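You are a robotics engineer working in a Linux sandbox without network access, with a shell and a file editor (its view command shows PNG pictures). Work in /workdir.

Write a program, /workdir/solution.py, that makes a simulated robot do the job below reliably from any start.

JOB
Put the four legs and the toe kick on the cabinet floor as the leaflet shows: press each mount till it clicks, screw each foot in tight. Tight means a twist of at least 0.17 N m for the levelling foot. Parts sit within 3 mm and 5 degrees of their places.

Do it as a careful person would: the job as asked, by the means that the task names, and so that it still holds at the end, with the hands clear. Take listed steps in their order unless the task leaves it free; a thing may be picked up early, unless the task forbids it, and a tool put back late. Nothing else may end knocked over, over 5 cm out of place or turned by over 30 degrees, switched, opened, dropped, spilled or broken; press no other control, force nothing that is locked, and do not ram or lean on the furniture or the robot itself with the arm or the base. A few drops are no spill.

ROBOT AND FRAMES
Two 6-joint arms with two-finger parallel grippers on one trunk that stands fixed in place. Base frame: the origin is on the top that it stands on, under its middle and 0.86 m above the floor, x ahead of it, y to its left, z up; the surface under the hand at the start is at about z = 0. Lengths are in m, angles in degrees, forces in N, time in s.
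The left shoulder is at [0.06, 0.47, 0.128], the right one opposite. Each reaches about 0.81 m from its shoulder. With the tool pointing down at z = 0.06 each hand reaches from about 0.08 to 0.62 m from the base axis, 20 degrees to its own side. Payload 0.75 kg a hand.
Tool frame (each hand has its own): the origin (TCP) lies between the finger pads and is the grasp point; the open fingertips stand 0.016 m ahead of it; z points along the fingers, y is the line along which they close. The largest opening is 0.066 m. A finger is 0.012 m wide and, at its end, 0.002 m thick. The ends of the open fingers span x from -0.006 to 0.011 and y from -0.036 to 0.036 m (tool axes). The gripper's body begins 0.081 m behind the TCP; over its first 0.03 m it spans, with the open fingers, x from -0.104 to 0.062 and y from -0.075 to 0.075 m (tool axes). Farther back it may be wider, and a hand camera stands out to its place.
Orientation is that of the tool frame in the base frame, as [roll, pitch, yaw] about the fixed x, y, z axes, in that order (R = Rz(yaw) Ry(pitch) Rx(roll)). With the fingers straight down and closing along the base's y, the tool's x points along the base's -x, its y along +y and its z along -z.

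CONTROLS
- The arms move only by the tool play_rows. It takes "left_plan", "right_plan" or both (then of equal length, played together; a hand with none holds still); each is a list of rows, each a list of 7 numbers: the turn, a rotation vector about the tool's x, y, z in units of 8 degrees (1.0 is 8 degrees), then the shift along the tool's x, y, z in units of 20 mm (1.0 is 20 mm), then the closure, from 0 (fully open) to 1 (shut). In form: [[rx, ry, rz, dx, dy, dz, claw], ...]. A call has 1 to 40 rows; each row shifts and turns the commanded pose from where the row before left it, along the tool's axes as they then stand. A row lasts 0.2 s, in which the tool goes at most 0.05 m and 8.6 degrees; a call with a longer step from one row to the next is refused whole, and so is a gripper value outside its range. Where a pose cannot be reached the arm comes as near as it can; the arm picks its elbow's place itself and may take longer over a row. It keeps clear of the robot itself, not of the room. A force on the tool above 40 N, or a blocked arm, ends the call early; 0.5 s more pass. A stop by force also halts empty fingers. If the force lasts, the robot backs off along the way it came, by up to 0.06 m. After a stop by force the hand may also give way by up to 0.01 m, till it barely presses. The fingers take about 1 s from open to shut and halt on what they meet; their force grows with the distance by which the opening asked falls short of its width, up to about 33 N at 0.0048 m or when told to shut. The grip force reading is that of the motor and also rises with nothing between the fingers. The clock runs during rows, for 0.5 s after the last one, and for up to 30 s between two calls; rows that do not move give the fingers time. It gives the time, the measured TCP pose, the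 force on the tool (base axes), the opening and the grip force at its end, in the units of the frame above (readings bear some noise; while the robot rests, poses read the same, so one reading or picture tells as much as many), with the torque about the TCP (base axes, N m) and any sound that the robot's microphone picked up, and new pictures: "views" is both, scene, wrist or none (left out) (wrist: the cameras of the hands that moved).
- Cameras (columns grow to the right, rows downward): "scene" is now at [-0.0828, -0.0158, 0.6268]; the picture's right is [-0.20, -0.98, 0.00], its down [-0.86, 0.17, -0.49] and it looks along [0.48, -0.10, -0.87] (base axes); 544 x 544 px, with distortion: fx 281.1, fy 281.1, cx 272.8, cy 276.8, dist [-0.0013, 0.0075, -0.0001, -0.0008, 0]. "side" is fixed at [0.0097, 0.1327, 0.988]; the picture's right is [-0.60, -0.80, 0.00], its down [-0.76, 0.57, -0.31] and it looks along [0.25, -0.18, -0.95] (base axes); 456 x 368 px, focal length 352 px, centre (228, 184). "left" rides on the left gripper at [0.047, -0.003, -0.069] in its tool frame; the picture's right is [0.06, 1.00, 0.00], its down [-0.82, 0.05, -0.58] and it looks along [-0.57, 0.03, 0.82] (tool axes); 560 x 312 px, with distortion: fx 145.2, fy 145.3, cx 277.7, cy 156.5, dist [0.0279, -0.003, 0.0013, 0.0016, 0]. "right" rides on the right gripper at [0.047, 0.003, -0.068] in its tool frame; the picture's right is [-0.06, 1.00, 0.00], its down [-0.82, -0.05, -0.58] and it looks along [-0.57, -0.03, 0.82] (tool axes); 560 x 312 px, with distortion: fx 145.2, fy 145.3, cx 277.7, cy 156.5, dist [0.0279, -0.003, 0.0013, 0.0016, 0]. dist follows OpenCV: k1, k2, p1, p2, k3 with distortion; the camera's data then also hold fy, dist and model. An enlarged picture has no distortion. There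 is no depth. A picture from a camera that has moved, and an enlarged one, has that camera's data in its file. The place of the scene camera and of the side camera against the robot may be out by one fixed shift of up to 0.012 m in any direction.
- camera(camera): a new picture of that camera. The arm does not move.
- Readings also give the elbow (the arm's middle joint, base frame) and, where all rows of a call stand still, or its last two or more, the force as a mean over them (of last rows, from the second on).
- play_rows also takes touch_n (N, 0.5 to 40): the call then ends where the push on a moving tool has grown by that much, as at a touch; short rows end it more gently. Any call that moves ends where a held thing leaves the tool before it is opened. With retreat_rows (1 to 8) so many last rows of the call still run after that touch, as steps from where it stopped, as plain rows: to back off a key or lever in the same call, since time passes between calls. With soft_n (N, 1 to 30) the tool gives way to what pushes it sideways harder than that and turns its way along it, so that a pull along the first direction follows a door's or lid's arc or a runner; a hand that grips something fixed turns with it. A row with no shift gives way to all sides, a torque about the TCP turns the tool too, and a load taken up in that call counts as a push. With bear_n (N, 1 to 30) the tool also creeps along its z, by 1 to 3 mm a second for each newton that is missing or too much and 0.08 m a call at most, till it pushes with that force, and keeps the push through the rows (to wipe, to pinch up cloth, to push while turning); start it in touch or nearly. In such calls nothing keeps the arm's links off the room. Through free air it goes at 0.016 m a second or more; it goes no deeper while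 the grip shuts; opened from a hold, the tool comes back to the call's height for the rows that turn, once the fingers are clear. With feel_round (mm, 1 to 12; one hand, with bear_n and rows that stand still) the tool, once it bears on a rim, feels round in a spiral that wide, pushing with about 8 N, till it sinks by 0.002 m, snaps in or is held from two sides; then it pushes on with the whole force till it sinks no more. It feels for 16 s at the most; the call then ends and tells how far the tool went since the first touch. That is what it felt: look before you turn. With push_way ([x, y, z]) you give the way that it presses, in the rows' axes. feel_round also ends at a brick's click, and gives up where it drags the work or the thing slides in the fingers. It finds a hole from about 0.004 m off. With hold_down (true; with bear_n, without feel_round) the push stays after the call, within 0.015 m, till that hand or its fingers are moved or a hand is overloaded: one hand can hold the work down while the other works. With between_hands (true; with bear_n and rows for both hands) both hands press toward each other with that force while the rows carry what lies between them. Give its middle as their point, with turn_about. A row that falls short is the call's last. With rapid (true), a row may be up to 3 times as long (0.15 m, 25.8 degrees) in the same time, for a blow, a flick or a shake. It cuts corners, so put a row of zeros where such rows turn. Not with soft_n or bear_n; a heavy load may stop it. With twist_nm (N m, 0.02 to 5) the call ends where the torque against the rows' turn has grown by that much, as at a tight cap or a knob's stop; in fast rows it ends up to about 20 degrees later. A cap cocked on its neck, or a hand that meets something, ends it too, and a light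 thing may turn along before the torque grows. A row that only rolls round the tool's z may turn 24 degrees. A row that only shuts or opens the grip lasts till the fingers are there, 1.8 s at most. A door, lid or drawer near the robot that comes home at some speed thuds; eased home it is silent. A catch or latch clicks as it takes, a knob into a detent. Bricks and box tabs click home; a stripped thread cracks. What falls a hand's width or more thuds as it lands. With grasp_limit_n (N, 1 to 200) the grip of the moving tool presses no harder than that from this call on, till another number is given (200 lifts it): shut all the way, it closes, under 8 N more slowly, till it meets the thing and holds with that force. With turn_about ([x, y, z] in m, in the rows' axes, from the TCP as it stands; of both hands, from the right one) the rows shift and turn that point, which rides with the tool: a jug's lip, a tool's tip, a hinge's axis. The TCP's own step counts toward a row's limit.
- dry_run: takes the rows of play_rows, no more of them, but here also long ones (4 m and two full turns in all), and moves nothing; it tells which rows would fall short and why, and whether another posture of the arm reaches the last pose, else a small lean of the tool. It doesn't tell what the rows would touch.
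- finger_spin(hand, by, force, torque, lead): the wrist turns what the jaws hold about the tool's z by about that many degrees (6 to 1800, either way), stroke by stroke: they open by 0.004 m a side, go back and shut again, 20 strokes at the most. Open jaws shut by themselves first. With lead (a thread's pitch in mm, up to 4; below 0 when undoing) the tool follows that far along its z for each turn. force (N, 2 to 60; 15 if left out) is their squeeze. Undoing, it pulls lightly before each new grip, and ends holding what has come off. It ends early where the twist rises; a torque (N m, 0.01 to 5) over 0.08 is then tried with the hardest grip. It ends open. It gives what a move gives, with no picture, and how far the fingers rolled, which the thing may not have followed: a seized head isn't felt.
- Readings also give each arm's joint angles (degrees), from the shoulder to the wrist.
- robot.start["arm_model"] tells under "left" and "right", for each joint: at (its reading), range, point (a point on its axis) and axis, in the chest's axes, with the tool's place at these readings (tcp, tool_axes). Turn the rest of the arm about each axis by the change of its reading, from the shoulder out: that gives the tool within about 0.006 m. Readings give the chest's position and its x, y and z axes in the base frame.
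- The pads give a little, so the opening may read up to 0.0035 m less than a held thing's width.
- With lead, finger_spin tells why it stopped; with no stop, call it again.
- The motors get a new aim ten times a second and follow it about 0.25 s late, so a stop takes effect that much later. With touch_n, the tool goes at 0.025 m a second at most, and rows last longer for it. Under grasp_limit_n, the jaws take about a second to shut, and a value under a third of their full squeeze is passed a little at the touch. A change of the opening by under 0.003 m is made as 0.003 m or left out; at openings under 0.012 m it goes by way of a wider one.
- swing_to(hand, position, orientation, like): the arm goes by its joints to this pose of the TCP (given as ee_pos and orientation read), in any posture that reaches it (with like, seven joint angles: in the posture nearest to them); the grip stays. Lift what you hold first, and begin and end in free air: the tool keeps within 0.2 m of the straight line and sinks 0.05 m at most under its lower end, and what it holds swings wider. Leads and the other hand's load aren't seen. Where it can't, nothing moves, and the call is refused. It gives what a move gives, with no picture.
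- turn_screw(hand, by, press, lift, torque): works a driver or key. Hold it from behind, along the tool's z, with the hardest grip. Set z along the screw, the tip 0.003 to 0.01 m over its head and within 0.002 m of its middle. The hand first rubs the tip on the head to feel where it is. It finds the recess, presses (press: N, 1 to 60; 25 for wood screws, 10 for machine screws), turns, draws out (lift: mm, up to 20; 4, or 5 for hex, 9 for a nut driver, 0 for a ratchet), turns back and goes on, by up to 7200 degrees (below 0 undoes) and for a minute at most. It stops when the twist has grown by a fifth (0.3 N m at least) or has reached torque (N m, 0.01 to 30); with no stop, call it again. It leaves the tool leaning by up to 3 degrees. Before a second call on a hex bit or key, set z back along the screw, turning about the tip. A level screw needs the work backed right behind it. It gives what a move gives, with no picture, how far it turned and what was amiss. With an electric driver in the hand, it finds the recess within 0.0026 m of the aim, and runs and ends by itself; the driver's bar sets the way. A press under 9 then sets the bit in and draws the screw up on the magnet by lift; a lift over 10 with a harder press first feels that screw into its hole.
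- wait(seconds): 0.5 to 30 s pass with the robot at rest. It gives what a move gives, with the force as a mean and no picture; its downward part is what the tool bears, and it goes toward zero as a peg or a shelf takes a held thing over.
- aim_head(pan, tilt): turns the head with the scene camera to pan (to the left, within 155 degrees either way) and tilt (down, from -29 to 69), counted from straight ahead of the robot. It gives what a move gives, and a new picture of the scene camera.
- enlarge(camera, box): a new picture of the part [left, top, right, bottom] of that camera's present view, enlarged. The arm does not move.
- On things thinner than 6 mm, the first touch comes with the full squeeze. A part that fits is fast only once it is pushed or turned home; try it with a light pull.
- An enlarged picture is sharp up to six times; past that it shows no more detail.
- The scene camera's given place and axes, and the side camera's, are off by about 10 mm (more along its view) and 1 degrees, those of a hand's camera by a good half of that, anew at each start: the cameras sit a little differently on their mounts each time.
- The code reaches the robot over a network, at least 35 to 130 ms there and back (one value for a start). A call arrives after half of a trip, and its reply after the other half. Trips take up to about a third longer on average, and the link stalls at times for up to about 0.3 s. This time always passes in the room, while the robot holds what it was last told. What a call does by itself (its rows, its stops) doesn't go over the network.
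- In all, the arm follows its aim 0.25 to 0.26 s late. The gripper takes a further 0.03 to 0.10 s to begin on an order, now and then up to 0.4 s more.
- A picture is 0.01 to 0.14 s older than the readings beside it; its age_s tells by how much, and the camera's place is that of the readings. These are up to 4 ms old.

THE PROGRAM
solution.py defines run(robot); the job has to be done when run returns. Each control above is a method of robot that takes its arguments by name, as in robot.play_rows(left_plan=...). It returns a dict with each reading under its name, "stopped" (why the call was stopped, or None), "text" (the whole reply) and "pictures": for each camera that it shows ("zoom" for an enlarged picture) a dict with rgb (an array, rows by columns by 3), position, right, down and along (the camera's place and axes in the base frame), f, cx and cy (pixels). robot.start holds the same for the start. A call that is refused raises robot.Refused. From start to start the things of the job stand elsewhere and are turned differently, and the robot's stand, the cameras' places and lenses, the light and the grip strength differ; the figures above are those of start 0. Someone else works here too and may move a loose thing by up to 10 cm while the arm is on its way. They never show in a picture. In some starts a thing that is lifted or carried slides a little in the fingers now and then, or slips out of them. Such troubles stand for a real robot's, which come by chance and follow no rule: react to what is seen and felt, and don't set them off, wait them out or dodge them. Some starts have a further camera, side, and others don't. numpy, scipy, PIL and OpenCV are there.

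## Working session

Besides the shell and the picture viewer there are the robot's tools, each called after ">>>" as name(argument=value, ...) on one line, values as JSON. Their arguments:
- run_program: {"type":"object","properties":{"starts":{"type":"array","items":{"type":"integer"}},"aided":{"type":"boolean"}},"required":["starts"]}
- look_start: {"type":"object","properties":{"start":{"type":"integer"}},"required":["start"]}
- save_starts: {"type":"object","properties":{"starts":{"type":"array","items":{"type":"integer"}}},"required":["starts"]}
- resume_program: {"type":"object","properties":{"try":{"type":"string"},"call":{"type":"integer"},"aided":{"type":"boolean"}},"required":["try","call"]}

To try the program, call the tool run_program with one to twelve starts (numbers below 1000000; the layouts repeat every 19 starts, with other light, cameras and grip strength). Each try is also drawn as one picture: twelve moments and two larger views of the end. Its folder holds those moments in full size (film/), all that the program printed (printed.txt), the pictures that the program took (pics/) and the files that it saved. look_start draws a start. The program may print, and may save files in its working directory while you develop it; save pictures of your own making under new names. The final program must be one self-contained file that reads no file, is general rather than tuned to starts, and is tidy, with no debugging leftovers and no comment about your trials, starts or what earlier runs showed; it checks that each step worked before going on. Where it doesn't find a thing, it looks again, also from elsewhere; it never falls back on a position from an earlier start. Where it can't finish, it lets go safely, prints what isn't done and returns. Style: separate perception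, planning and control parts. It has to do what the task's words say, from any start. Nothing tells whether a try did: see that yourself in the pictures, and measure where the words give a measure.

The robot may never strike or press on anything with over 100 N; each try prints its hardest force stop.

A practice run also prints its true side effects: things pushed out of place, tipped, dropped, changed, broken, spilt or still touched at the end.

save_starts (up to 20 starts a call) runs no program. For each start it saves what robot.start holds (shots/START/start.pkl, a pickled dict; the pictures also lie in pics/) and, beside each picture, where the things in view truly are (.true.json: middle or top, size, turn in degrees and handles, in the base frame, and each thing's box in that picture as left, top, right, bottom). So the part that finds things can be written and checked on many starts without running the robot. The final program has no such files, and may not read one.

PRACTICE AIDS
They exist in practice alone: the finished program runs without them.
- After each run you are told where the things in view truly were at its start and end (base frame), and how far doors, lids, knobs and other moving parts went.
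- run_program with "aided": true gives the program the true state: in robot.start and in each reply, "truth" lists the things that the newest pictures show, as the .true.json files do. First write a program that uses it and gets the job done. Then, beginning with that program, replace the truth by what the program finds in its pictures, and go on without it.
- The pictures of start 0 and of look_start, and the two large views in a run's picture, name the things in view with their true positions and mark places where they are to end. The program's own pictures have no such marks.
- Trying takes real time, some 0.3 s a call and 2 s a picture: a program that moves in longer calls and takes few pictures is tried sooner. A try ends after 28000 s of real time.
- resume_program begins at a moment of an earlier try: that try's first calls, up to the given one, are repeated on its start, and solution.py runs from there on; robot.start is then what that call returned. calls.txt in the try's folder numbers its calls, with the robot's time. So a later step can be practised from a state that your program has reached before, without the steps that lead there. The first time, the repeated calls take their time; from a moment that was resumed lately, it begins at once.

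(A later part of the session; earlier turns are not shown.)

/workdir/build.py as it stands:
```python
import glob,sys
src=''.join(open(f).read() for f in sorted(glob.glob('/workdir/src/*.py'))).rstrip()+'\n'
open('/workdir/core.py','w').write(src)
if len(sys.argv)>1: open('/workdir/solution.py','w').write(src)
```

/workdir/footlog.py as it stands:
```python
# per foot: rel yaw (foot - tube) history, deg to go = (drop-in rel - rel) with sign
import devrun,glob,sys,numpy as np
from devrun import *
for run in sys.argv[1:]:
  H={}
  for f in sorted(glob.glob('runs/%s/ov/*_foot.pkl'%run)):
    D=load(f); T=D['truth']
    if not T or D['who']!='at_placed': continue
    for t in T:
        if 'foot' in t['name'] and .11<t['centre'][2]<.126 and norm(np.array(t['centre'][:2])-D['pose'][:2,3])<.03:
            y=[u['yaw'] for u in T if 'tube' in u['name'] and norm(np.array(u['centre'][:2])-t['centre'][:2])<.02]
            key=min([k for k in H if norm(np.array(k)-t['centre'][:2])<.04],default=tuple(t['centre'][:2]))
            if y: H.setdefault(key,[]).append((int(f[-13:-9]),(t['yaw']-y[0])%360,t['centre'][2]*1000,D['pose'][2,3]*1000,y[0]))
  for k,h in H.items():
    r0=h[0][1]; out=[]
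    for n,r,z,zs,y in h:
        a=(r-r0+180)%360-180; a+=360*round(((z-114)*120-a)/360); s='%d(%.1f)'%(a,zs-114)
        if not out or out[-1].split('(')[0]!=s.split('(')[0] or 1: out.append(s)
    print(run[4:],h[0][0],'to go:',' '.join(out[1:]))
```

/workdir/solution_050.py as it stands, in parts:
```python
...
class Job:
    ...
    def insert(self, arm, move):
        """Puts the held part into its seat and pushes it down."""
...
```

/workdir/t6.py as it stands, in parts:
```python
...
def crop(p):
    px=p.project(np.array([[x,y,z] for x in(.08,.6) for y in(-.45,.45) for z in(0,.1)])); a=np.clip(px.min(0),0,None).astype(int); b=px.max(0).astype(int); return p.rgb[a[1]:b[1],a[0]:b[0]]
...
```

>>> run_program(starts=[313,316,324,325,326,327,328,329,330,331,332,333])

```text
start 313: the program ran to its end; ended at 1473 s after 1098 calls; force stops 0; side effects: none; picture: runs/050_start313/film.png
truly, at the start (base frame, m): cabinet floor panel middle [0.216, 0.028, 0.023], turned 178.0 degrees; leg tube middle [0.441, 0.111, 0.054], turned 173.0 degrees; leg tube middle [0.515, -0.135, 0.054], turned -48.0 degrees; leg tube middle [0.584, 0.24, 0.042], turned -68.0 degrees; leg tube middle [0.412, 0.035, 0.054], turned 12.0 degrees; toe kick middle [0.512, 0.06, 0.054], turned -90.0 degrees; leg mount middle [0.26, 0.206, 0.034], turned 71.0 degrees; levelling foot middle [0.436, 0.248, 0.031], turned -107.0 degrees; leg mount middle [0.218, -0.19, 0.034], turned -54.0 degrees; levelling foot middle [0.424, -0.112, 0.03], turned 31.0 degrees; leg mount middle [0.351, 0.335, 0.034], turned -119.0 degrees; levelling foot middle [0.499, 0.386, 0.017], turned 138.0 degrees; leg mount middle [0.406, -0.207, 0.034], turned -80.0 degrees; levelling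 foot middle [0.523, -0.198, 0.032], turned -90.0 degrees; plinth legs kit board middle [0.385, 0.06, 0.018], turned -90.0 degrees; plinth legs leaflet middle [0.685, 0.06, 0.133], turned -90.0 degrees
truly, at the end (base frame, m): cabinet floor panel middle [0.323, 0.111, 0.023], turned -179.0 degrees; leg tube middle [0.422, 0.194, 0.078], turned 96.0 degrees; leg tube middle [0.224, 0.064, 0.078], turned -80.0 degrees; leg tube middle [0.424, 0.069, 0.078], turned -99.0 degrees; leg tube middle [0.221, 0.189, 0.078], turned -111.0 degrees; toe kick middle [0.324, 0.052, 0.072], turned -179.0 degrees; leg mount middle [0.422, 0.193, 0.04], turned 69.0 degrees; levelling foot middle [0.422, 0.194, 0.114], turned -58.0 degrees; leg mount middle [0.424, 0.069, 0.04], turned -55.0 degrees; levelling foot middle [0.224, 0.064, 0.114], turned 47.0 degrees; leg mount middle [0.222, 0.189, 0.04], turned -150.0 degrees; levelling foot middle [0.221, 0.19, 0.114], turned 85.0 degrees; leg mount middle [0.224, 0.064, 0.04], turned -55.0 degrees; levelling foot middle [0.424, 0.069, 0.114], turned -175.0 degrees; bored cabinet door middle [0.375, 0.65, 0.01], turned -90.0 degrees
Trouble: the seat of the foot cannot be made out.
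mount: done
tube: done
toe kick: done
foot: done

start 316: the program ran to its end; ended at 1218 s after 931 calls; force stops 0; side effects: none; picture: runs/050_start316/film.png
truly, at the start (base frame, m): cabinet floor panel middle [0.287, 0.014, 0.023], turned -91.0 degrees; leg tube middle [0.485, 0.195, 0.054], turned 31.0 degrees; leg tube middle [0.232, -0.18, 0.054], turned 44.0 degrees; leg tube middle [0.35, 0.263, 0.054], turned -147.0 degrees; leg tube middle [0.496, -0.184, 0.054], turned 99.0 degrees; toe kick middle [0.458, 0.012, 0.054], turned -91.0 degrees; leg mount middle [0.146, 0.26, 0.02], turned -117.0 degrees; levelling foot middle [0.417, 0.21, 0.032], turned -91.0 degrees; leg mount middle [0.161, -0.236, 0.034], turned 94.0 degrees; levelling foot middle [0.412, -0.184, 0.032], turned -91.0 degrees; leg mount middle [0.279, 0.221, 0.034], turned -24.0 degrees; levelling foot middle [0.472, 0.27, 0.032], turned -91.0 degrees; leg mount middle [0.25, -0.243, 0.035], turned -91.0 degrees; levelling foot middle [0.512, -0.252, 0.022], turned -87.0 degrees; plinth legs kit board middle [0.331, 0.014, 0.018], turned -91.0 degrees; plinth legs leaflet middle [0.633, 0.04, 0.133], turned -91.0 degrees
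truly, at the end (base frame, m): cabinet floor panel middle [0.286, 0.014, 0.023], turned -91.0 degrees; leg tube middle [0.332, 0.113, 0.078], turned -17.0 degrees; leg tube middle [0.204, -0.085, 0.078], turned -75.0 degrees; leg tube middle [0.207, 0.115, 0.078], turned 164.0 degrees; leg tube middle [0.329, -0.087, 0.078], turned 120.0 degrees; toe kick middle [0.345, 0.012, 0.072], turned -91.0 degrees; leg mount middle [0.332, 0.113, 0.041], turned -89.0 degrees; levelling foot middle [0.207, 0.115, 0.114], turned -142.0 degrees; leg mount middle [0.204, -0.084, 0.041], turned 87.0 degrees; levelling foot middle [0.329, -0.086, 0.114], turned -79.0 degrees; leg mount middle [0.207, 0.115, 0.041], turned -39.0 degrees; levelling foot middle [0.332, 0.113, 0.114], turned 179.0 degrees; leg mount middle [0.329, -0.087, 0.041], turned -95.0 degrees; levelling foot middle [0.204, -0.085, 0.114], turned 81.0 degrees; bored cabinet door middle [0.325, 0.6, 0.01], turned -90.0 degrees; cup hinge middle [0.567, 0.458, 0.022], turned -92.0 degrees
mount: done
tube: done
toe kick: done
foot: done

start 324: the program ran to its end; ended at 1102 s after 877 calls; force stops 0; side effects: none; picture: runs/050_start324/film.png
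truly, at the start (base frame, m): cabinet floor panel middle [0.238, -0.03, 0.023], turned -180.0 degrees; leg tube middle [0.356, 0.156, 0.054], turned -106.0 degrees; leg tube middle [0.504, -0.267, 0.054], turned -150.0 degrees; leg tube middle [0.351, 0.232, 0.054], turned 145.0 degrees; leg tube middle [0.365, -0.298, 0.054], turned -90.0 degrees; toe kick middle [0.463, -0.04, 0.054], turned -90.0 degrees; leg mount middle [0.181, 0.202, 0.034], turned -2.0 degrees; levelling foot middle [0.419, 0.157, 0.032], turned -90.0 degrees; leg mount middle [0.149, -0.267, 0.02], turned -155.0 degrees; levelling foot middle [0.419, -0.237, 0.032], turned -90.0 degrees; leg mount middle [0.257, 0.218, 0.035], turned -90.0 degrees; levelling foot middle [0.473, 0.218, 0.032], turned -90.0 degrees; leg mount middle [0.257, -0.298, 0.035], turned -90.0 degrees; levelling foot middle [0.435, -0.314, 0.031], turned -96.0 degrees; plinth legs kit board middle [0.335, -0.04, 0.018], turned -90.0 degrees; plinth legs leaflet middle [0.635, -0.04, 0.133], turned -90.0 degrees
truly, at the end (base frame, m): cabinet floor panel middle [0.274, -0.031, 0.023], turned -177.0 degrees; leg tube middle [0.37, 0.054, 0.078], turned 38.0 degrees; leg tube middle [0.376, -0.071, 0.078], turned -177.0 degrees; leg tube middle [0.17, 0.044, 0.078], turned 96.0 degrees; leg tube middle [0.176, -0.081, 0.078], turned 177.0 degrees; toe kick middle [0.276, -0.09, 0.072], turned -177.0 degrees; leg mount middle [0.37, 0.054, 0.04], turned -8.0 degrees; levelling foot middle [0.169, 0.044, 0.114], turned -145.0 degrees; leg mount middle [0.376, -0.071, 0.04], turned -170.0 degrees; levelling foot middle [0.176, -0.081, 0.114], turned -135.0 degrees; leg mount middle [0.17, 0.044, 0.04], turned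 -111.0 degrees; levelling foot middle [0.37, 0.054, 0.114], turned 53.0 degrees; leg mount middle [0.176, -0.081, 0.04], turned -87.0 degrees; levelling foot middle [0.376, -0.071, 0.114], turned 129.0 degrees; bored cabinet door middle [0.325, 0.55, 0.01], turned -90.0 degrees; cup hinge middle [0.567, 0.408, 0.022], turned -92.0 degrees
mount: done
tube: done
toe kick: done
foot: done

start 325: the program ran to its end; ended at 1197 s after 946 calls; force stops 0; side effects: none; picture: runs/050_start325/film.png
truly, at the start (base frame, m): cabinet floor panel middle [0.341, -0.04, 0.023], turned -90.0 degrees; leg tube middle [0.386, 0.158, 0.054], turned 119.0 degrees; leg tube middle [0.361, -0.237, 0.054], turned -90.0 degrees; leg tube middle [0.38, 0.222, 0.054], turned -171.0 degrees; leg tube middle [0.443, -0.303, 0.054], turned -66.0 degrees; toe kick middle [0.513, -0.04, 0.054], turned -90.0 degrees; leg mount middle [0.196, 0.159, 0.02], turned 99.0 degrees; levelling foot middle [0.3, 0.187, 0.03], turned -105.0 degrees; leg mount middle [0.221, -0.286, 0.034], turned -142.0 degrees; levelling foot middle [0.469, -0.237, 0.032], turned -90.0 degrees; leg mount middle [0.294, 0.279, 0.024], turned -168.0 degrees; levelling foot middle [0.523, 0.218, 0.032], turned -90.0 degrees; leg mount middle [0.361, -0.307, 0.034], turned -60.0 degrees; levelling foot middle [0.523, -0.298, 0.032], turned -90.0 degrees; plinth legs kit board middle [0.385, -0.04, 0.018], turned -90.0 degrees; plinth legs leaflet middle [0.679, -0.001, 0.133], turned -91.0 degrees
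truly, at the end (base frame, m): cabinet floor panel middle [0.341, -0.04, 0.023], turned -91.0 degrees; leg tube middle [0.387, 0.059, 0.078], turned -100.0 degrees; leg tube middle [0.26, -0.139, 0.078], turned -11.0 degrees; leg tube middle [0.262, 0.061, 0.078], turned 162.0 degrees; leg tube middle [0.385, -0.141, 0.078], turned -49.0 degrees; toe kick middle [0.4, -0.042, 0.072], turned -91.0 degrees; leg mount middle [0.262, 0.061, 0.041], turned 140.0 degrees; levelling foot middle [0.262, 0.061, 0.114], turned -120.0 degrees; leg mount middle [0.26, -0.139, 0.041], turned -150.0 degrees; levelling foot middle [0.384, -0.141, 0.115], turned -85.0 degrees; leg mount middle [0.387, 0.059, 0.041], turned 74.0 degrees; levelling foot middle [0.387, 0.059, 0.114], turned -11.0 degrees; leg mount middle [0.385, -0.141, 0.041], turned -70.0 degrees; levelling foot middle [0.26, -0.139, 0.114], turned 13.0 degrees; bored cabinet door middle [0.375, 0.55, 0.01], turned -90.0 degrees
mount: done
tube: done
toe kick: done
foot: done

start 326: the program ran to its end; ended at 1338 s after 992 calls; force stops 0; side effects: none; picture: runs/050_start326/film.png
truly, at the start (base frame, m): cabinet floor panel middle [0.291, 0.06, 0.023], turned -90.0 degrees; leg tube middle [0.478, 0.264, 0.054], turned -90.0 degrees; leg tube middle [0.266, -0.121, 0.054], turned 114.0 degrees; leg tube middle [0.323, 0.334, 0.054], turned -80.0 degrees; leg tube middle [0.359, -0.179, 0.054], turned -54.0 degrees; toe kick middle [0.462, 0.06, 0.054], turned -90.0 degrees; leg mount middle [0.17, 0.29, 0.034], turned -55.0 degrees; levelling foot middle [0.419, 0.257, 0.032], turned -90.0 degrees; leg mount middle [0.147, -0.19, 0.02], turned -104.0 degrees; levelling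 foot middle [0.419, -0.137, 0.032], turned -90.0 degrees; leg mount middle [0.293, 0.251, 0.034], turned 1.0 degrees; levelling foot middle [0.473, 0.318, 0.032], turned -90.0 degrees; leg mount middle [0.257, -0.198, 0.035], turned -90.0 degrees; levelling foot middle [0.519, -0.195, 0.021], turned -155.0 degrees; plinth legs kit board middle [0.335, 0.06, 0.018], turned -90.0 degrees; cup hinge middle [0.57, 0.435, 0.022], turned -95.0 degrees
truly, at the end (base frame, m): cabinet floor panel middle [0.292, 0.059, 0.023], turned -90.0 degrees; leg tube middle [0.337, 0.16, 0.078], turned -50.0 degrees; leg tube middle [0.337, -0.04, 0.078], turned 119.0 degrees; leg tube middle [0.212, 0.159, 0.078], turned 64.0 degrees; leg tube middle [0.213, -0.041, 0.078], turned -65.0 degrees; toe kick middle [0.353, 0.06, 0.072], turned -90.0 degrees; leg mount middle [0.337, 0.16, 0.041], turned -52.0 degrees; levelling foot middle [0.337, 0.16, 0.114], turned -95.0 degrees; leg mount middle [0.338, -0.04, 0.041], turned -130.0 degrees; levelling foot middle [0.213, -0.041, 0.114], turned -101.0 degrees; leg mount middle [0.212, 0.159, 0.041], turned -39.0 degrees; levelling foot middle [0.212, 0.159, 0.114], turned 55.0 degrees; leg mount middle [0.213, -0.041, 0.041], turned -84.0 degrees; levelling foot middle [0.337, -0.04, 0.114], turned 130.0 degrees; bored cabinet door middle [0.325, 0.65, 0.01], turned -90.0 degrees; cup hinge middle [0.57, 0.435, 0.022], turned -95.0 degrees
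mount: done
tube: done
toe kick: done
foot: done

start 327: the program ran to its end; ended at 1156 s after 935 calls; force stops 0; side effects: none; picture: runs/050_start327/film.png
truly, at the start (base frame, m): cabinet floor panel middle [0.291, 0.01, 0.023], turned -90.0 degrees; leg tube middle [0.318, 0.242, 0.054], turned -175.0 degrees; leg tube middle [0.33, -0.207, 0.054], turned -113.0 degrees; leg tube middle [0.268, 0.183, 0.054], turned 70.0 degrees; leg tube middle [0.386, -0.255, 0.054], turned 100.0 degrees; toe kick middle [0.462, 0.01, 0.054], turned -90.0 degrees; leg mount middle [0.15, 0.216, 0.02], turned 49.0 degrees; levelling foot middle [0.419, 0.207, 0.032], turned -90.0 degrees; leg mount middle [0.167, -0.253, 0.034], turned 148.0 degrees; levelling foot middle [0.419, -0.187, 0.032], turned -90.0 degrees; leg mount middle [0.257, 0.268, 0.035], turned -90.0 degrees; levelling foot middle [0.465, 0.33, 0.017], turned 128.0 degrees; leg mount middle [0.257, -0.248, 0.035], turned -90.0 degrees; levelling foot middle [0.473, -0.248, 0.032], turned -90.0 degrees; plinth legs kit board middle [0.335, 0.01, 0.018], turned -90.0 degrees; plinth legs leaflet middle [0.633, -0.013, 0.133], turned -91.0 degrees
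truly, at the end (base frame, m): cabinet floor panel middle [0.291, 0.01, 0.023], turned -90.0 degrees; leg tube middle [0.211, 0.11, 0.078], turned -156.0 degrees; leg tube middle [0.336, -0.09, 0.078], turned -41.0 degrees; leg tube middle [0.336, 0.11, 0.078], turned 77.0 degrees; leg tube middle [0.211, -0.09, 0.078], turned -90.0 degrees; toe kick middle [0.351, 0.01, 0.072], turned -90.0 degrees; leg mount middle [0.211, 0.11, 0.041], turned 30.0 degrees; levelling foot middle [0.336, 0.11, 0.114], turned -99.0 degrees; leg mount middle [0.211, -0.09, 0.041], turned 155.0 degrees; levelling foot middle [0.336, -0.09, 0.114], turned -25.0 degrees; leg mount middle [0.336, 0.11, 0.041], turned -88.0 degrees; levelling foot middle [0.211, 0.11, 0.114], turned 126.0 degrees; leg mount middle [0.336, -0.09, 0.041], turned -104.0 degrees; levelling foot middle [0.211, -0.09, 0.114], turned 85.0 degrees; bored cabinet door middle [0.325, 0.6, 0.01], turned -90.0 degrees; cup hinge middle [0.567, 0.458, 0.022], turned -92.0 degrees
Trouble: no grasp of the foot was found.
mount: done
tube: done
toe kick: done
foot: done

start 328: the program ran to its end; ended at 1134 s after 892 calls; force stops 0; side effects: none; picture: runs/050_start328/film.png
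truly, at the start (base frame, m): cabinet floor panel middle [0.228, 0.022, 0.023], turned 81.0 degrees; leg tube middle [0.34, 0.224, 0.054], turned 113.0 degrees; leg tube middle [0.325, -0.192, 0.054], turned -40.0 degrees; leg tube middle [0.366, 0.27, 0.054], turned -92.0 degrees; leg tube middle [0.317, -0.259, 0.054], turned -91.0 degrees; toe kick middle [0.453, 0.008, 0.054], turned -92.0 degrees; leg mount middle [0.169, 0.238, 0.034], turned -69.0 degrees; levelling foot middle [0.418, 0.207, 0.032], turned -92.0 degrees; leg mount middle [0.186, -0.178, 0.035], turned -92.0 degrees; levelling foot middle [0.402, -0.187, 0.032], turned -92.0 degrees; leg mount middle [0.258, 0.274, 0.035], turned -92.0 degrees; levelling foot middle [0.474, 0.266, 0.032], turned -92.0 degrees; leg mount middle [0.238, -0.242, 0.035], turned -92.0 degrees; levelling foot middle [0.454, -0.25, 0.032], turned -92.0 degrees; plinth legs kit board middle [0.326, 0.013, 0.018], turned -92.0 degrees; cup hinge middle [0.57, 0.385, 0.022], turned -94.0 degrees
truly, at the end (base frame, m): cabinet floor panel middle [0.229, 0.021, 0.023], turned 80.0 degrees; leg tube middle [0.324, 0.106, 0.078], turned -77.0 degrees; leg tube middle [0.168, -0.07, 0.078], turned -133.0 degrees; leg tube middle [0.201, 0.127, 0.078], turned -151.0 degrees; leg tube middle [0.292, -0.09, 0.078], turned -95.0 degrees; toe kick middle [0.17, 0.032, 0.072], turned 81.0 degrees; leg mount middle [0.201, 0.127, 0.041], turned -87.0 degrees; levelling foot middle [0.324, 0.106, 0.114], turned 71.0 degrees; leg mount middle [0.168, -0.07, 0.041], turned -105.0 degrees; levelling foot middle [0.292, -0.09, 0.115], turned -98.0 degrees; leg mount middle [0.324, 0.107, 0.041], turned -106.0 degrees; levelling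 foot middle [0.201, 0.127, 0.114], turned 162.0 degrees; leg mount middle [0.291, -0.091, 0.041], turned -90.0 degrees; levelling foot middle [0.168, -0.07, 0.114], turned -161.0 degrees; bored cabinet door middle [0.325, 0.6, 0.01], turned -90.0 degrees; cup hinge middle [0.567, 0.458, 0.022], turned -92.0 degrees
mount: done
tube: done
toe kick: done
foot: done

start 329: the program ran to its end; ended at 1771 s after 1372 calls; force stops 0; side effects: none; picture: runs/050_start329/film.png
truly, at the start (base frame, m): cabinet floor panel middle [0.279, 0.008, 0.023], turned -92.0 degrees; leg tube middle [0.323, 0.184, 0.054], turned 103.0 degrees; leg tube middle [0.281, -0.172, 0.054], turned -8.0 degrees; leg tube middle [0.388, 0.249, 0.054], turned 139.0 degrees; leg tube middle [0.345, -0.253, 0.054], turned -92.0 degrees; toe kick middle [0.45, 0.002, 0.054], turned -92.0 degrees; leg mount middle [0.224, 0.205, 0.034], turned 82.0 degrees; levelling foot middle [0.457, 0.221, 0.031], turned -14.0 degrees; leg mount middle [0.155, -0.253, 0.034], turned -100.0 degrees; levelling foot middle [0.401, -0.193, 0.032], turned -92.0 degrees; leg mount middle [0.271, 0.291, 0.036], turned -19.0 degrees; levelling foot middle [0.452, 0.338, 0.017], turned -4.0 degrees; leg mount middle [0.28, -0.257, 0.034], turned 50.0 degrees; levelling foot middle [0.506, -0.282, 0.017], turned 16.0 degrees; plinth legs kit board middle [0.323, 0.006, 0.018], turned -92.0 degrees; plinth legs leaflet middle [0.624, 0.01, 0.133], turned -90.0 degrees
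truly, at the end (base frame, m): cabinet floor panel middle [0.278, 0.01, 0.023], turned -92.0 degrees; leg tube middle [0.328, 0.109, 0.078], turned -115.0 degrees; leg tube middle [0.319, -0.091, 0.078], turned 64.0 degrees; leg tube middle [0.203, 0.114, 0.078], turned 9.0 degrees; leg tube middle [0.194, -0.086, 0.078], turned -94.0 degrees; toe kick middle [0.338, 0.008, 0.072], turned -93.0 degrees; leg mount middle [0.203, 0.114, 0.041], turned 51.0 degrees; levelling foot middle [0.328, 0.109, 0.114], turned 73.0 degrees; leg mount middle [0.194, -0.086, 0.041], turned -103.0 degrees; levelling foot middle [0.193, -0.087, 0.115], turned -121.0 degrees; leg mount middle [0.328, 0.108, 0.041], turned -39.0 degrees; levelling foot middle [0.319, -0.091, 0.114], turned -75.0 degrees; leg mount middle [0.319, -0.091, 0.041], turned 50.0 degrees; levelling foot middle [0.202, 0.114, 0.114], turned -9.0 degrees; bored cabinet door middle [0.325, 0.6, 0.01], turned -90.0 degrees; cup hinge middle [0.567, 0.458, 0.022], turned -92.0 degrees
Trouble: the foot does not get tight.
Trouble: the foot does not get tight.
mount: done
tube: done
toe kick: done
foot: done

start 330: the program ran to its end; ended at 1248 s after 1001 calls; force stops 0; side effects: none; picture: runs/050_start330/film.png
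truly, at the start (base frame, m): cabinet floor panel middle [0.345, 0.016, 0.023], turned -92.0 degrees; leg tube middle [0.37, 0.273, 0.054], turned -151.0 degrees; leg tube middle [0.31, -0.167, 0.054], turned 167.0 degrees; leg tube middle [0.427, 0.272, 0.054], turned -92.0 degrees; leg tube middle [0.372, -0.178, 0.054], turned 87.0 degrees; toe kick middle [0.516, 0.01, 0.054], turned -92.0 degrees; leg mount middle [0.263, 0.216, 0.035], turned -92.0 degrees; levelling foot middle [0.444, 0.211, 0.031], turned -75.0 degrees; leg mount middle [0.195, -0.204, 0.02], turned 71.0 degrees; levelling foot middle [0.536, -0.175, 0.03], turned -76.0 degrees; leg mount middle [0.258, 0.292, 0.034], turned -9.0 degrees; levelling foot middle [0.535, 0.268, 0.032], turned -92.0 degrees; leg mount middle [0.302, -0.24, 0.035], turned -92.0 degrees; levelling foot middle [0.477, -0.265, 0.031], turned 7.0 degrees; plinth legs kit board middle [0.388, 0.015, 0.018], turned -92.0 degrees; plinth legs leaflet middle [0.685, 0.01, 0.133], turned -90.0 degrees
truly, at the end (base frame, m): cabinet floor panel middle [0.344, 0.016, 0.023], turned -92.0 degrees; leg tube middle [0.269, 0.119, 0.078], turned -93.0 degrees; leg tube middle [0.26, -0.081, 0.078], turned -177.0 degrees; leg tube middle [0.394, 0.114, 0.078], turned -12.0 degrees; leg tube middle [0.385, -0.086, 0.078], turned 74.0 degrees; toe kick middle [0.404, 0.013, 0.072], turned -93.0 degrees; leg mount middle [0.269, 0.119, 0.041], turned -139.0 degrees; levelling foot middle [0.394, 0.114, 0.114], turned -4.0 degrees; leg mount middle [0.26, -0.081, 0.041], turned 62.0 degrees; levelling foot middle [0.385, -0.086, 0.114], turned -135.0 degrees; leg mount middle [0.393, 0.114, 0.041], turned -11.0 degrees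; levelling foot middle [0.269, 0.119, 0.114], turned -56.0 degrees; leg mount middle [0.385, -0.086, 0.041], turned -83.0 degrees; levelling foot middle [0.26, -0.081, 0.114], turned 57.0 degrees; bored cabinet door middle [0.375, 0.6, 0.01], turned -90.0 degrees
mount: done
tube: done
toe kick: done
foot: done

start 331: the program ran to its end; ended at 1122 s after 891 calls; force stops 0; side effects: none; picture: runs/050_start331/film.png
truly, at the start (base frame, m): cabinet floor panel middle [0.283, 0.06, 0.023], turned -91.0 degrees; leg tube middle [0.339, 0.247, 0.054], turned 85.0 degrees; leg tube middle [0.338, -0.122, 0.054], turned 48.0 degrees; leg tube middle [0.357, 0.334, 0.054], turned -172.0 degrees; leg tube middle [0.268, -0.116, 0.054], turned 175.0 degrees; toe kick middle [0.455, 0.056, 0.054], turned -91.0 degrees; leg mount middle [0.199, 0.259, 0.035], turned -91.0 degrees; levelling foot middle [0.415, 0.254, 0.032], turned -91.0 degrees; leg mount middle [0.158, -0.179, 0.034], turned 156.0 degrees; levelling foot middle [0.385, -0.197, 0.03], turned -86.0 degrees; leg mount middle [0.255, 0.318, 0.035], turned -91.0 degrees; levelling foot middle [0.498, 0.325, 0.032], turned -158.0 degrees; leg mount middle [0.244, -0.197, 0.035], turned -91.0 degrees; levelling foot middle [0.488, -0.203, 0.031], turned -7.0 degrees; plinth legs kit board middle [0.327, 0.059, 0.018], turned -91.0 degrees; cup hinge middle [0.57, 0.435, 0.022], turned -94.0 degrees
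truly, at the end (base frame, m): cabinet floor panel middle [0.284, 0.059, 0.023], turned -91.0 degrees; leg tube middle [0.331, 0.158, 0.078], turned -162.0 degrees; leg tube middle [0.327, -0.042, 0.078], turned -133.0 degrees; leg tube middle [0.206, 0.16, 0.078], turned 128.0 degrees; leg tube middle [0.202, -0.039, 0.078], turned 156.0 degrees; toe kick middle [0.344, 0.057, 0.072], turned -91.0 degrees; leg mount middle [0.331, 0.158, 0.041], turned -98.0 degrees; levelling foot middle [0.206, 0.16, 0.114], turned -150.0 degrees; leg mount middle [0.202, -0.04, 0.041], turned 148.0 degrees; levelling foot middle [0.202, -0.039, 0.114], turned -78.0 degrees; leg mount middle [0.206, 0.16, 0.041], turned -114.0 degrees; levelling foot middle [0.331, 0.158, 0.114], turned -55.0 degrees; leg mount middle [0.327, -0.042, 0.041], turned -99.0 degrees; levelling foot middle [0.327, -0.042, 0.114], turned 144.0 degrees; bored cabinet door middle [0.325, 0.65, 0.01], turned -90.0 degrees; cup hinge middle [0.57, 0.435, 0.022], turned -94.0 degrees
mount: done
tube: done
toe kick: done
foot: done

start 332: the program ran to its end; ended at 1581 s after 1148 calls; force stops 0; side effects: none; picture: runs/050_start332/film.png
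truly, at the start (base frame, m): cabinet floor panel middle [0.216, 0.028, 0.023], turned 178.0 degrees; leg tube middle [0.441, 0.111, 0.054], turned 173.0 degrees; leg tube middle [0.515, -0.135, 0.054], turned -48.0 degrees; leg tube middle [0.584, 0.24, 0.042], turned -68.0 degrees; leg tube middle [0.412, 0.035, 0.054], turned 12.0 degrees; toe kick middle [0.512, 0.06, 0.054], turned -90.0 degrees; leg mount middle [0.26, 0.206, 0.034], turned 71.0 degrees; levelling foot middle [0.436, 0.248, 0.031], turned -107.0 degrees; leg mount middle [0.218, -0.19, 0.034], turned -54.0 degrees; levelling foot middle [0.424, -0.112, 0.03], turned 31.0 degrees; leg mount middle [0.351, 0.335, 0.034], turned -119.0 degrees; levelling foot middle [0.499, 0.386, 0.017], turned 138.0 degrees; leg mount middle [0.406, -0.207, 0.034], turned -80.0 degrees; levelling foot middle [0.523, -0.198, 0.032], turned -90.0 degrees; plinth legs kit board middle [0.385, 0.06, 0.018], turned -90.0 degrees; plinth legs leaflet middle [0.685, 0.06, 0.133], turned -90.0 degrees
truly, at the end (base frame, m): cabinet floor panel middle [0.321, 0.108, 0.023], turned -178.0 degrees; leg tube middle [0.418, 0.191, 0.078], turned 92.0 degrees; leg tube middle [0.222, 0.06, 0.078], turned -67.0 degrees; leg tube middle [0.422, 0.066, 0.078], turned -54.0 degrees; leg tube middle [0.218, 0.185, 0.078], turned 48.0 degrees; toe kick middle [0.323, 0.049, 0.072], turned -178.0 degrees; leg mount middle [0.418, 0.191, 0.04], turned 62.0 degrees; levelling foot middle [0.418, 0.191, 0.114], turned 129.0 degrees; leg mount middle [0.422, 0.066, 0.04], turned -55.0 degrees; levelling foot middle [0.222, 0.06, 0.114], turned 70.0 degrees; leg mount middle [0.218, 0.185, 0.04], turned -159.0 degrees; levelling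 foot middle [0.422, 0.066, 0.114], turned -81.0 degrees; leg mount middle [0.222, 0.06, 0.04], turned -72.0 degrees; levelling foot middle [0.218, 0.185, 0.114], turned -82.0 degrees; bored cabinet door middle [0.375, 0.65, 0.01], turned -90.0 degrees
mount: done
tube: done
toe kick: done
foot: done

start 333: the program ran to its end; ended at 1418 s after 998 calls; force stops 0; side effects: none; picture: runs/050_start333/film.png
truly, at the start (base frame, m): cabinet floor panel middle [0.273, 0.06, 0.023], turned 90.0 degrees; leg tube middle [0.453, 0.009, 0.054], turned 107.0 degrees; leg tube middle [0.381, -0.137, 0.054], turned 99.0 degrees; leg tube middle [0.431, 0.09, 0.054], turned 158.0 degrees; leg tube middle [0.219, -0.21, 0.054], turned -136.0 degrees; toe kick middle [0.512, 0.06, 0.054], turned -90.0 degrees; leg mount middle [0.19, 0.241, 0.02], turned 97.0 degrees; levelling foot middle [0.469, 0.257, 0.032], turned -90.0 degrees; leg mount middle [0.173, -0.118, 0.026], turned 118.0 degrees; levelling foot middle [0.469, -0.137, 0.032], turned -90.0 degrees; leg mount middle [0.322, 0.343, 0.036], turned 126.0 degrees; levelling foot middle [0.569, 0.312, 0.023], turned -115.0 degrees; leg mount middle [0.307, -0.198, 0.035], turned -90.0 degrees; levelling foot middle [0.523, -0.198, 0.032], turned -90.0 degrees; plinth legs kit board middle [0.385, 0.06, 0.018], turned -90.0 degrees; plinth legs leaflet middle [0.678, 0.052, 0.133], turned -91.0 degrees
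truly, at the end (base frame, m): cabinet floor panel middle [0.274, 0.06, 0.023], turned 90.0 degrees; leg tube middle [0.23, 0.16, 0.078], turned 162.0 degrees; leg tube middle [0.354, -0.04, 0.078], turned -85.0 degrees; leg tube middle [0.354, 0.16, 0.078], turned 144.0 degrees; leg tube middle [0.229, -0.04, 0.078], turned -157.0 degrees; toe kick middle [0.215, 0.06, 0.072], turned 90.0 degrees; leg mount middle [0.354, 0.16, 0.041], turned 146.0 degrees; levelling foot middle [0.353, 0.16, 0.115], turned -140.0 degrees; leg mount middle [0.354, -0.04, 0.041], turned -133.0 degrees; levelling foot middle [0.354, -0.04, 0.114], turned 87.0 degrees; leg mount middle [0.229, 0.16, 0.041], turned 74.0 degrees; levelling foot middle [0.23, 0.16, 0.114], turned 162.0 degrees; leg mount middle [0.229, -0.04, 0.041], turned -78.0 degrees; levelling foot middle [0.229, -0.04, 0.114], turned -49.0 degrees; bored cabinet door middle [0.375, 0.65, 0.01], turned -90.0 degrees
mount: done
tube: done
toe kick: done
foot: done
```

```bash
cd /workdir; cmp solution.py solution_050.py && echo same
python - <<'E'
from PIL import Image, ImageDraw
import glob
W=Image.new('RGB',(4*400,3*330))
d=ImageDraw.Draw(W)
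for i,f in enumerate(sorted(glob.glob('runs/050_start3*/film/11_*'))):
    im=Image.open(f).convert('RGB').crop((210,90,430,272)).resize((400,330),Image.LANCZOS)
    W.paste(im,((i%4)*400,(i//4)*330)); d.text(((i%4)*400+3,(i//4)*330+3),f.split('/')[1],fill=(255,255,0))
W.save('ends050.png')
E
grep aim_head runs/050_start329/calls.txt | tr '\n' ';'; echo; sed -n '/    def roll/,/^$/p' src/70_arm.py; sed -n '/def firm_way/,/^$/p' src/60_planning.py; sed -n '/    def push(/,/^$/p' src/70_arm.py; grep -c "does not get tight" runs/0[345]*/printed.txt | grep -v ":0"
```

```text
same
3 8.6 s aim_head;207 298.4 s aim_head;404 512.3 s aim_head;502 624.5 s aim_head;816 1036.9 s aim_head;944 1184.5 s aim_head;1364 1770.1 s aim_head;
    def roll(self, angle, step=23.0, **options):
        """Turns the wrist by an angle in degrees; tells whether it got to the end."""
        count = int(np.ceil(abs(angle) / step + 1e-6))
        rows = [[0, 0, float(angle / count / 8), 0, 0, 0, self.claw]] * count + [[0, 0, 0, 0, 0, 0, self.claw]]
        if self.play(rows, **options)['stopped']:
            self.forget_aim()
            return False
        self.aim[5] += rad(angle)
        self.heading[5] = np.sign(angle)
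        return True

    def firm_way(self, side, seat):
        """The level way, rather toward the panel's middle, in which an arm is stiffest at a seat."""
        place = self.table.part(seat).place
        way = unit((place - self.arms[side].model.root) * [1, 1, 0])
        return way if way @ (self.table.panel.place - place) > 0 else -way

    def push(self, force):
        aims = [self.aim + self.give(force) * share for share in (0.25, 0.5, 0.75, 1, 1)]
        return self.command(aims)

runs/039_start47/printed.txt:1
runs/050_start329/printed.txt:2
```

View /workdir/ends050.png

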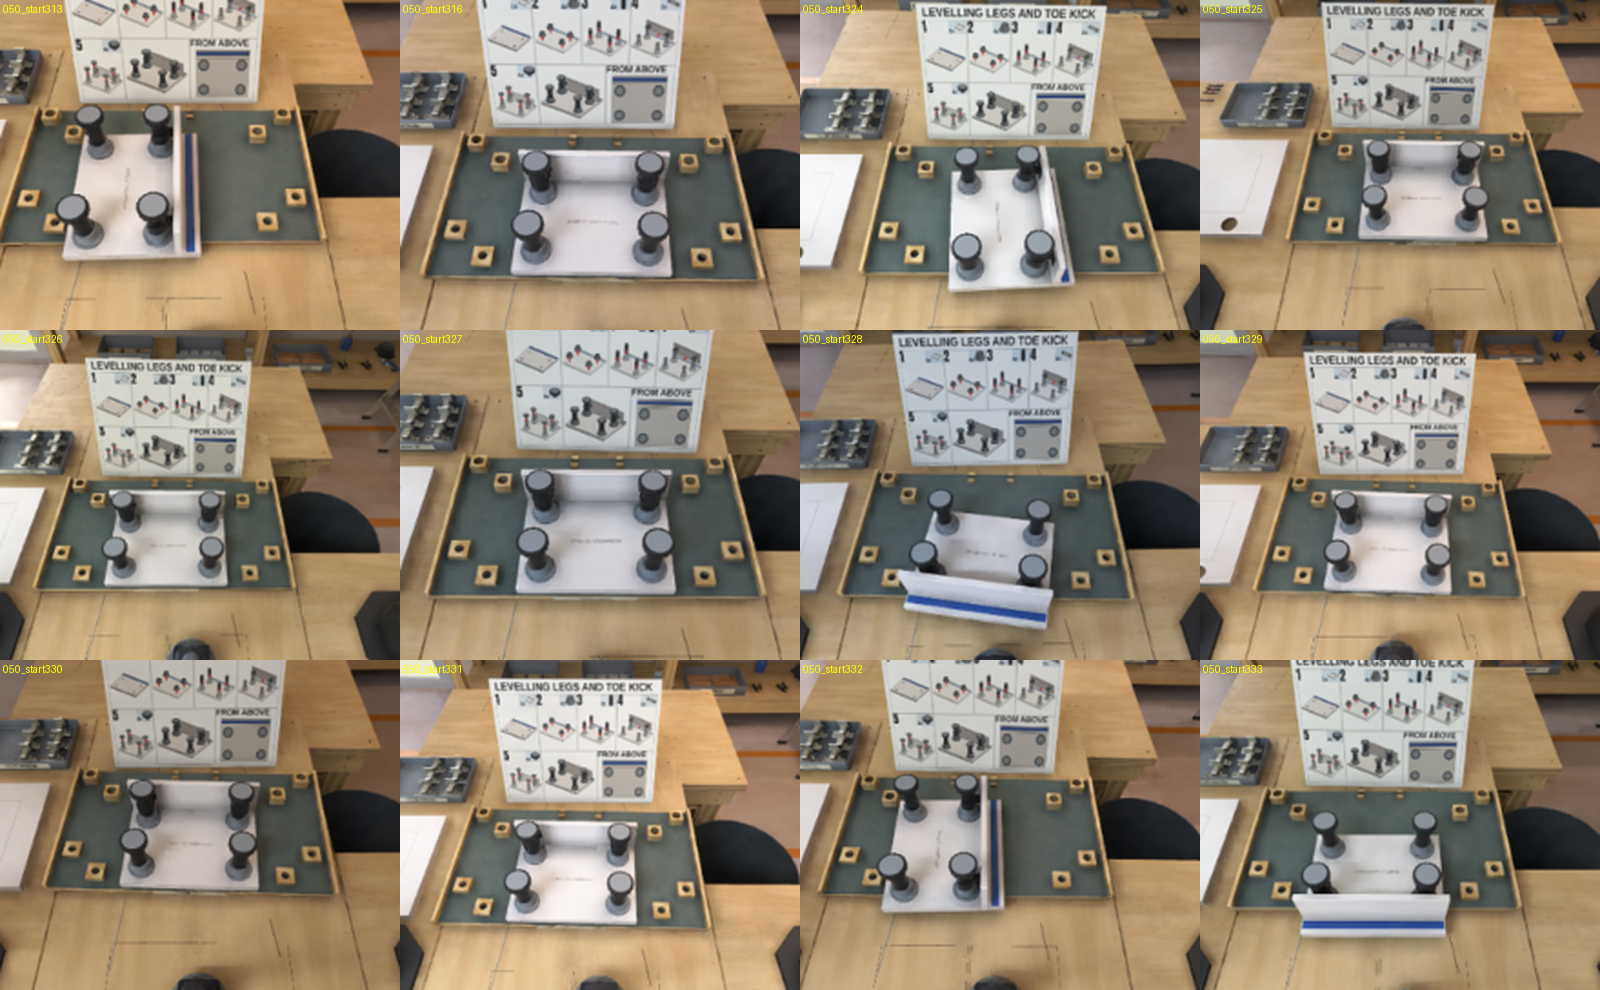

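View /workdir/runs/050_start329/film.png

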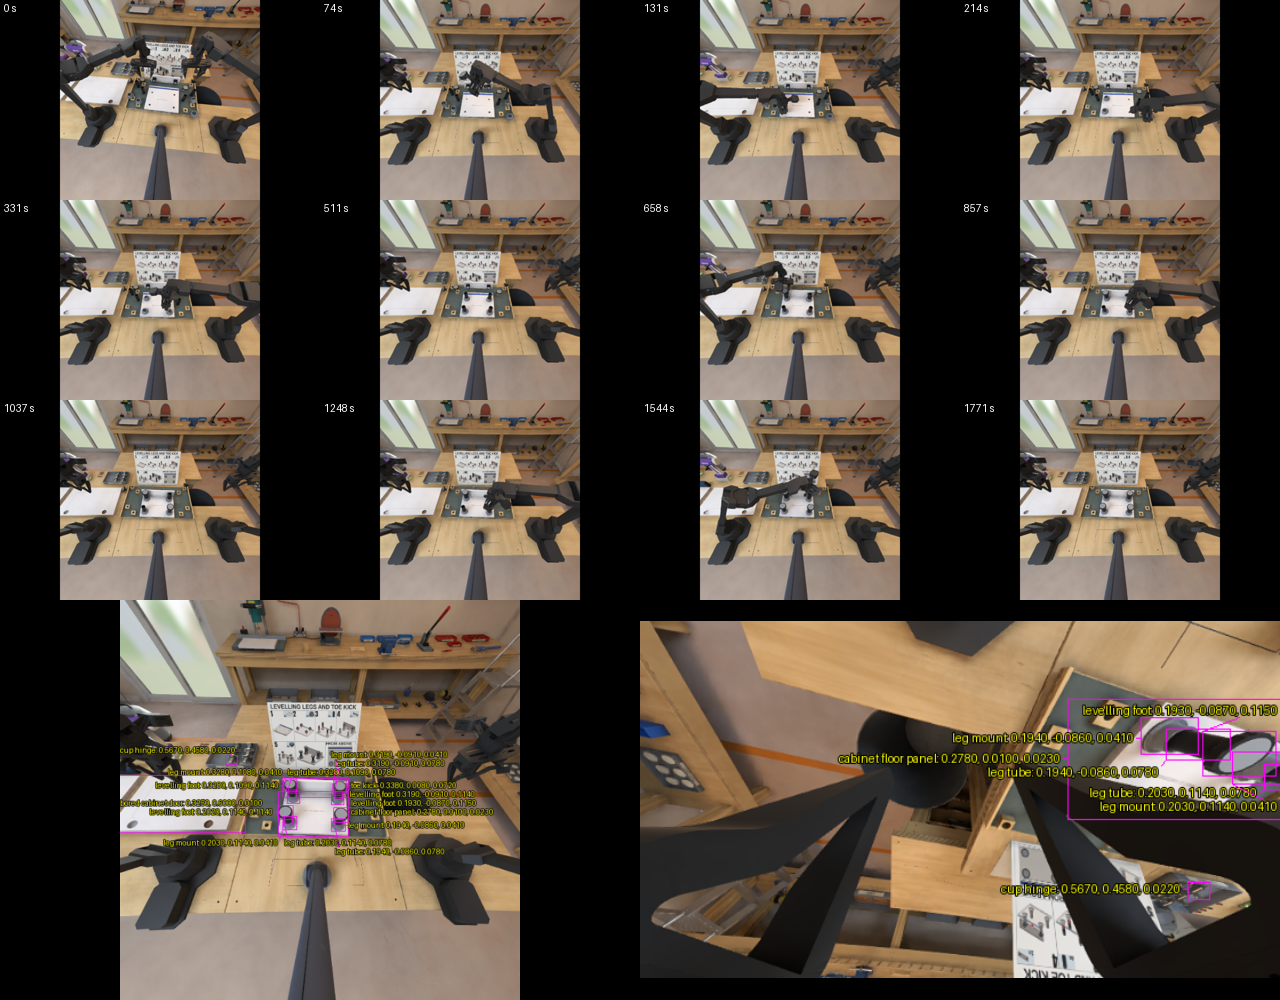

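```bash
cd /workdir; python build.py; cat > solution.py <<'E'
import sys
sys.path.insert(0, '/workdir')
from devrun import run
E
```

```text
(no output)
```

>>> run_program(starts=[329], aided=true)

```text
start 329: the program ran to its end; ended at 1377 s after 1013 calls; force stops 0; side effects: none; picture: runs/051_start329/film.png
truly, at the start (base frame, m): cabinet floor panel middle [0.279, 0.008, 0.023], turned -92.0 degrees; leg tube middle [0.323, 0.184, 0.054], turned 103.0 degrees; leg tube middle [0.281, -0.172, 0.054], turned -8.0 degrees; leg tube middle [0.388, 0.249, 0.054], turned 139.0 degrees; leg tube middle [0.345, -0.253, 0.054], turned -92.0 degrees; toe kick middle [0.45, 0.002, 0.054], turned -92.0 degrees; leg mount middle [0.224, 0.205, 0.034], turned 82.0 degrees; levelling foot middle [0.457, 0.221, 0.031], turned -14.0 degrees; leg mount middle [0.155, -0.253, 0.034], turned -100.0 degrees; levelling foot middle [0.401, -0.193, 0.032], turned -92.0 degrees; leg mount middle [0.271, 0.291, 0.036], turned -19.0 degrees; levelling foot middle [0.452, 0.338, 0.017], turned -4.0 degrees; leg mount middle [0.28, -0.257, 0.034], turned 50.0 degrees; levelling foot middle [0.506, -0.282, 0.017], turned 16.0 degrees; plinth legs kit board middle [0.323, 0.006, 0.018], turned -92.0 degrees; plinth legs leaflet middle [0.624, 0.01, 0.133], turned -90.0 degrees
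truly, at the end (base frame, m): cabinet floor panel middle [0.276, 0.009, 0.023], turned -92.0 degrees; leg tube middle [0.325, 0.107, 0.078], turned 152.0 degrees; leg tube middle [0.317, -0.093, 0.078], turned 90.0 degrees; leg tube middle [0.2, 0.112, 0.078], turned -141.0 degrees; leg tube middle [0.192, -0.088, 0.078], turned -47.0 degrees; toe kick middle [0.336, 0.007, 0.072], turned -92.0 degrees; leg mount middle [0.2, 0.112, 0.041], turned 55.0 degrees; levelling foot middle [0.325, 0.107, 0.114], turned -2.0 degrees; leg mount middle [0.192, -0.088, 0.041], turned -114.0 degrees; levelling foot middle [0.317, -0.093, 0.114], turned -1.0 degrees; leg mount middle [0.325, 0.107, 0.041], turned 5.0 degrees; levelling foot middle [0.2, 0.112, 0.114], turned -85.0 degrees; leg mount middle [0.317, -0.093, 0.041], turned 51.0 degrees; levelling foot middle [0.192, -0.088, 0.114], turned 90.0 degrees; bored cabinet door middle [0.325, 0.6, 0.01], turned -90.0 degrees; cup hinge middle [0.567, 0.458, 0.022], turned -92.0 degrees
mount: done
tube: done
toe kick: done
foot: done
```

```bash
cd /workdir; export OMP_NUM_THREADS=1; cp solution_050.py solution.py; python footlog.py 051_start329 | cut -c1-700; grep -n "TROUBLE" runs/051_start329/log.txt | cut -c1-120
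```

```text
start329 520 to go: 1080(9.3) 750(6.6) 488(4.4) 162(1.8) 20(0.6) 1(0.1) 2(0.3) -1(0.5) 0(0.5) 0(0.0)
start329 648 to go: 1080(8.7) 754(6.2) 428(3.4) 105(0.7) 4(0.1) -3(0.0) -15(-0.3) -16(-0.2) -16(-0.2)
start329 765 to go: 1080(9.0) 756(6.7) 433(3.8) 107(1.3) 17(0.4) 0(0.1) 0(-0.0) 0(0.2) 0(0.5) 0(-0.1)
start329 896 to go: 1080(9.6) 753(7.0) 430(4.2) 107(2.0) 21(1.0) 2(0.9) 1(0.8) 0(0.6) 0(0.6) 0(0.6) 0(0.9) 0(0.6)
```

```bash
cd /workdir; awk '$1>=600 && $1<=720 {printf "%s%s ", $1, ($4=="enlarge"?"E":($4=="play_rows"?"":$4))}' runs/050_start329/calls.txt; echo; grep -nE "^ *[0-9]+ +[0-9.]+ +(insert|screw_in|let_go|check_seat|== STEP foot|pick)" runs/051_start329/log.txt | awk -F: '{print $2}' | awk '$1>=590 && $1<=680' | cut -c1-70; python pp.py 050_start329 610 700 6 0.45
```

```text
600 601 602 603E 604E 605 606 607 608 609 610 611 612 613E 614E 615 616E 617E 618 619 620E 621 622E 623 624 625 626 627 628 629E 630 631E 632E 633E 634 635E 636 637 638 639 640 641 642 643 644 645 646 647 648E 649 650 651 652E 653E 654 655E 656E 657 658 659 660 661 662 663 664 665 666 667E 668E 669 670 671 672 673 674 675E 676E 677 678 679 680 681 682 683 684 685E 686E 687 688 689 690 691 692 693 694 695 696E 697E 698 699 700 701 702 703 704 705 706E 707E 708 709 710 711 712 713 714 715 716 717E 718E 719 720 
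 596  762.7   check_seat left foot1 
 606  772.6   check_seat left foot1 
 609  775.1   check_seat left foot1 
 611  775.1 == STEP foot home 10 placed 10
 611  775.1 pick [foot@[ 403. -177.   30.]/1° foot@[446. 356.  18.]/50
 625  800.1 == STEP foot home 10 placed 10
 625  800.1   insert right Move(0.1 right [315.4 -75.9 135.1]/0°/178 6
 643  817.4     let_go right 0.066 
 646  821.8     check_seat right foot0 
 648  821.8 == STEP foot home 10 placed 11
 648  821.8 screw_in foot0 
 650  832.4   check_seat right foot0 
 663  853.2   check_seat right foot0 
 671  868.5   check_seat right foot0 
 679  884.2   check_seat right foot0 
24
```

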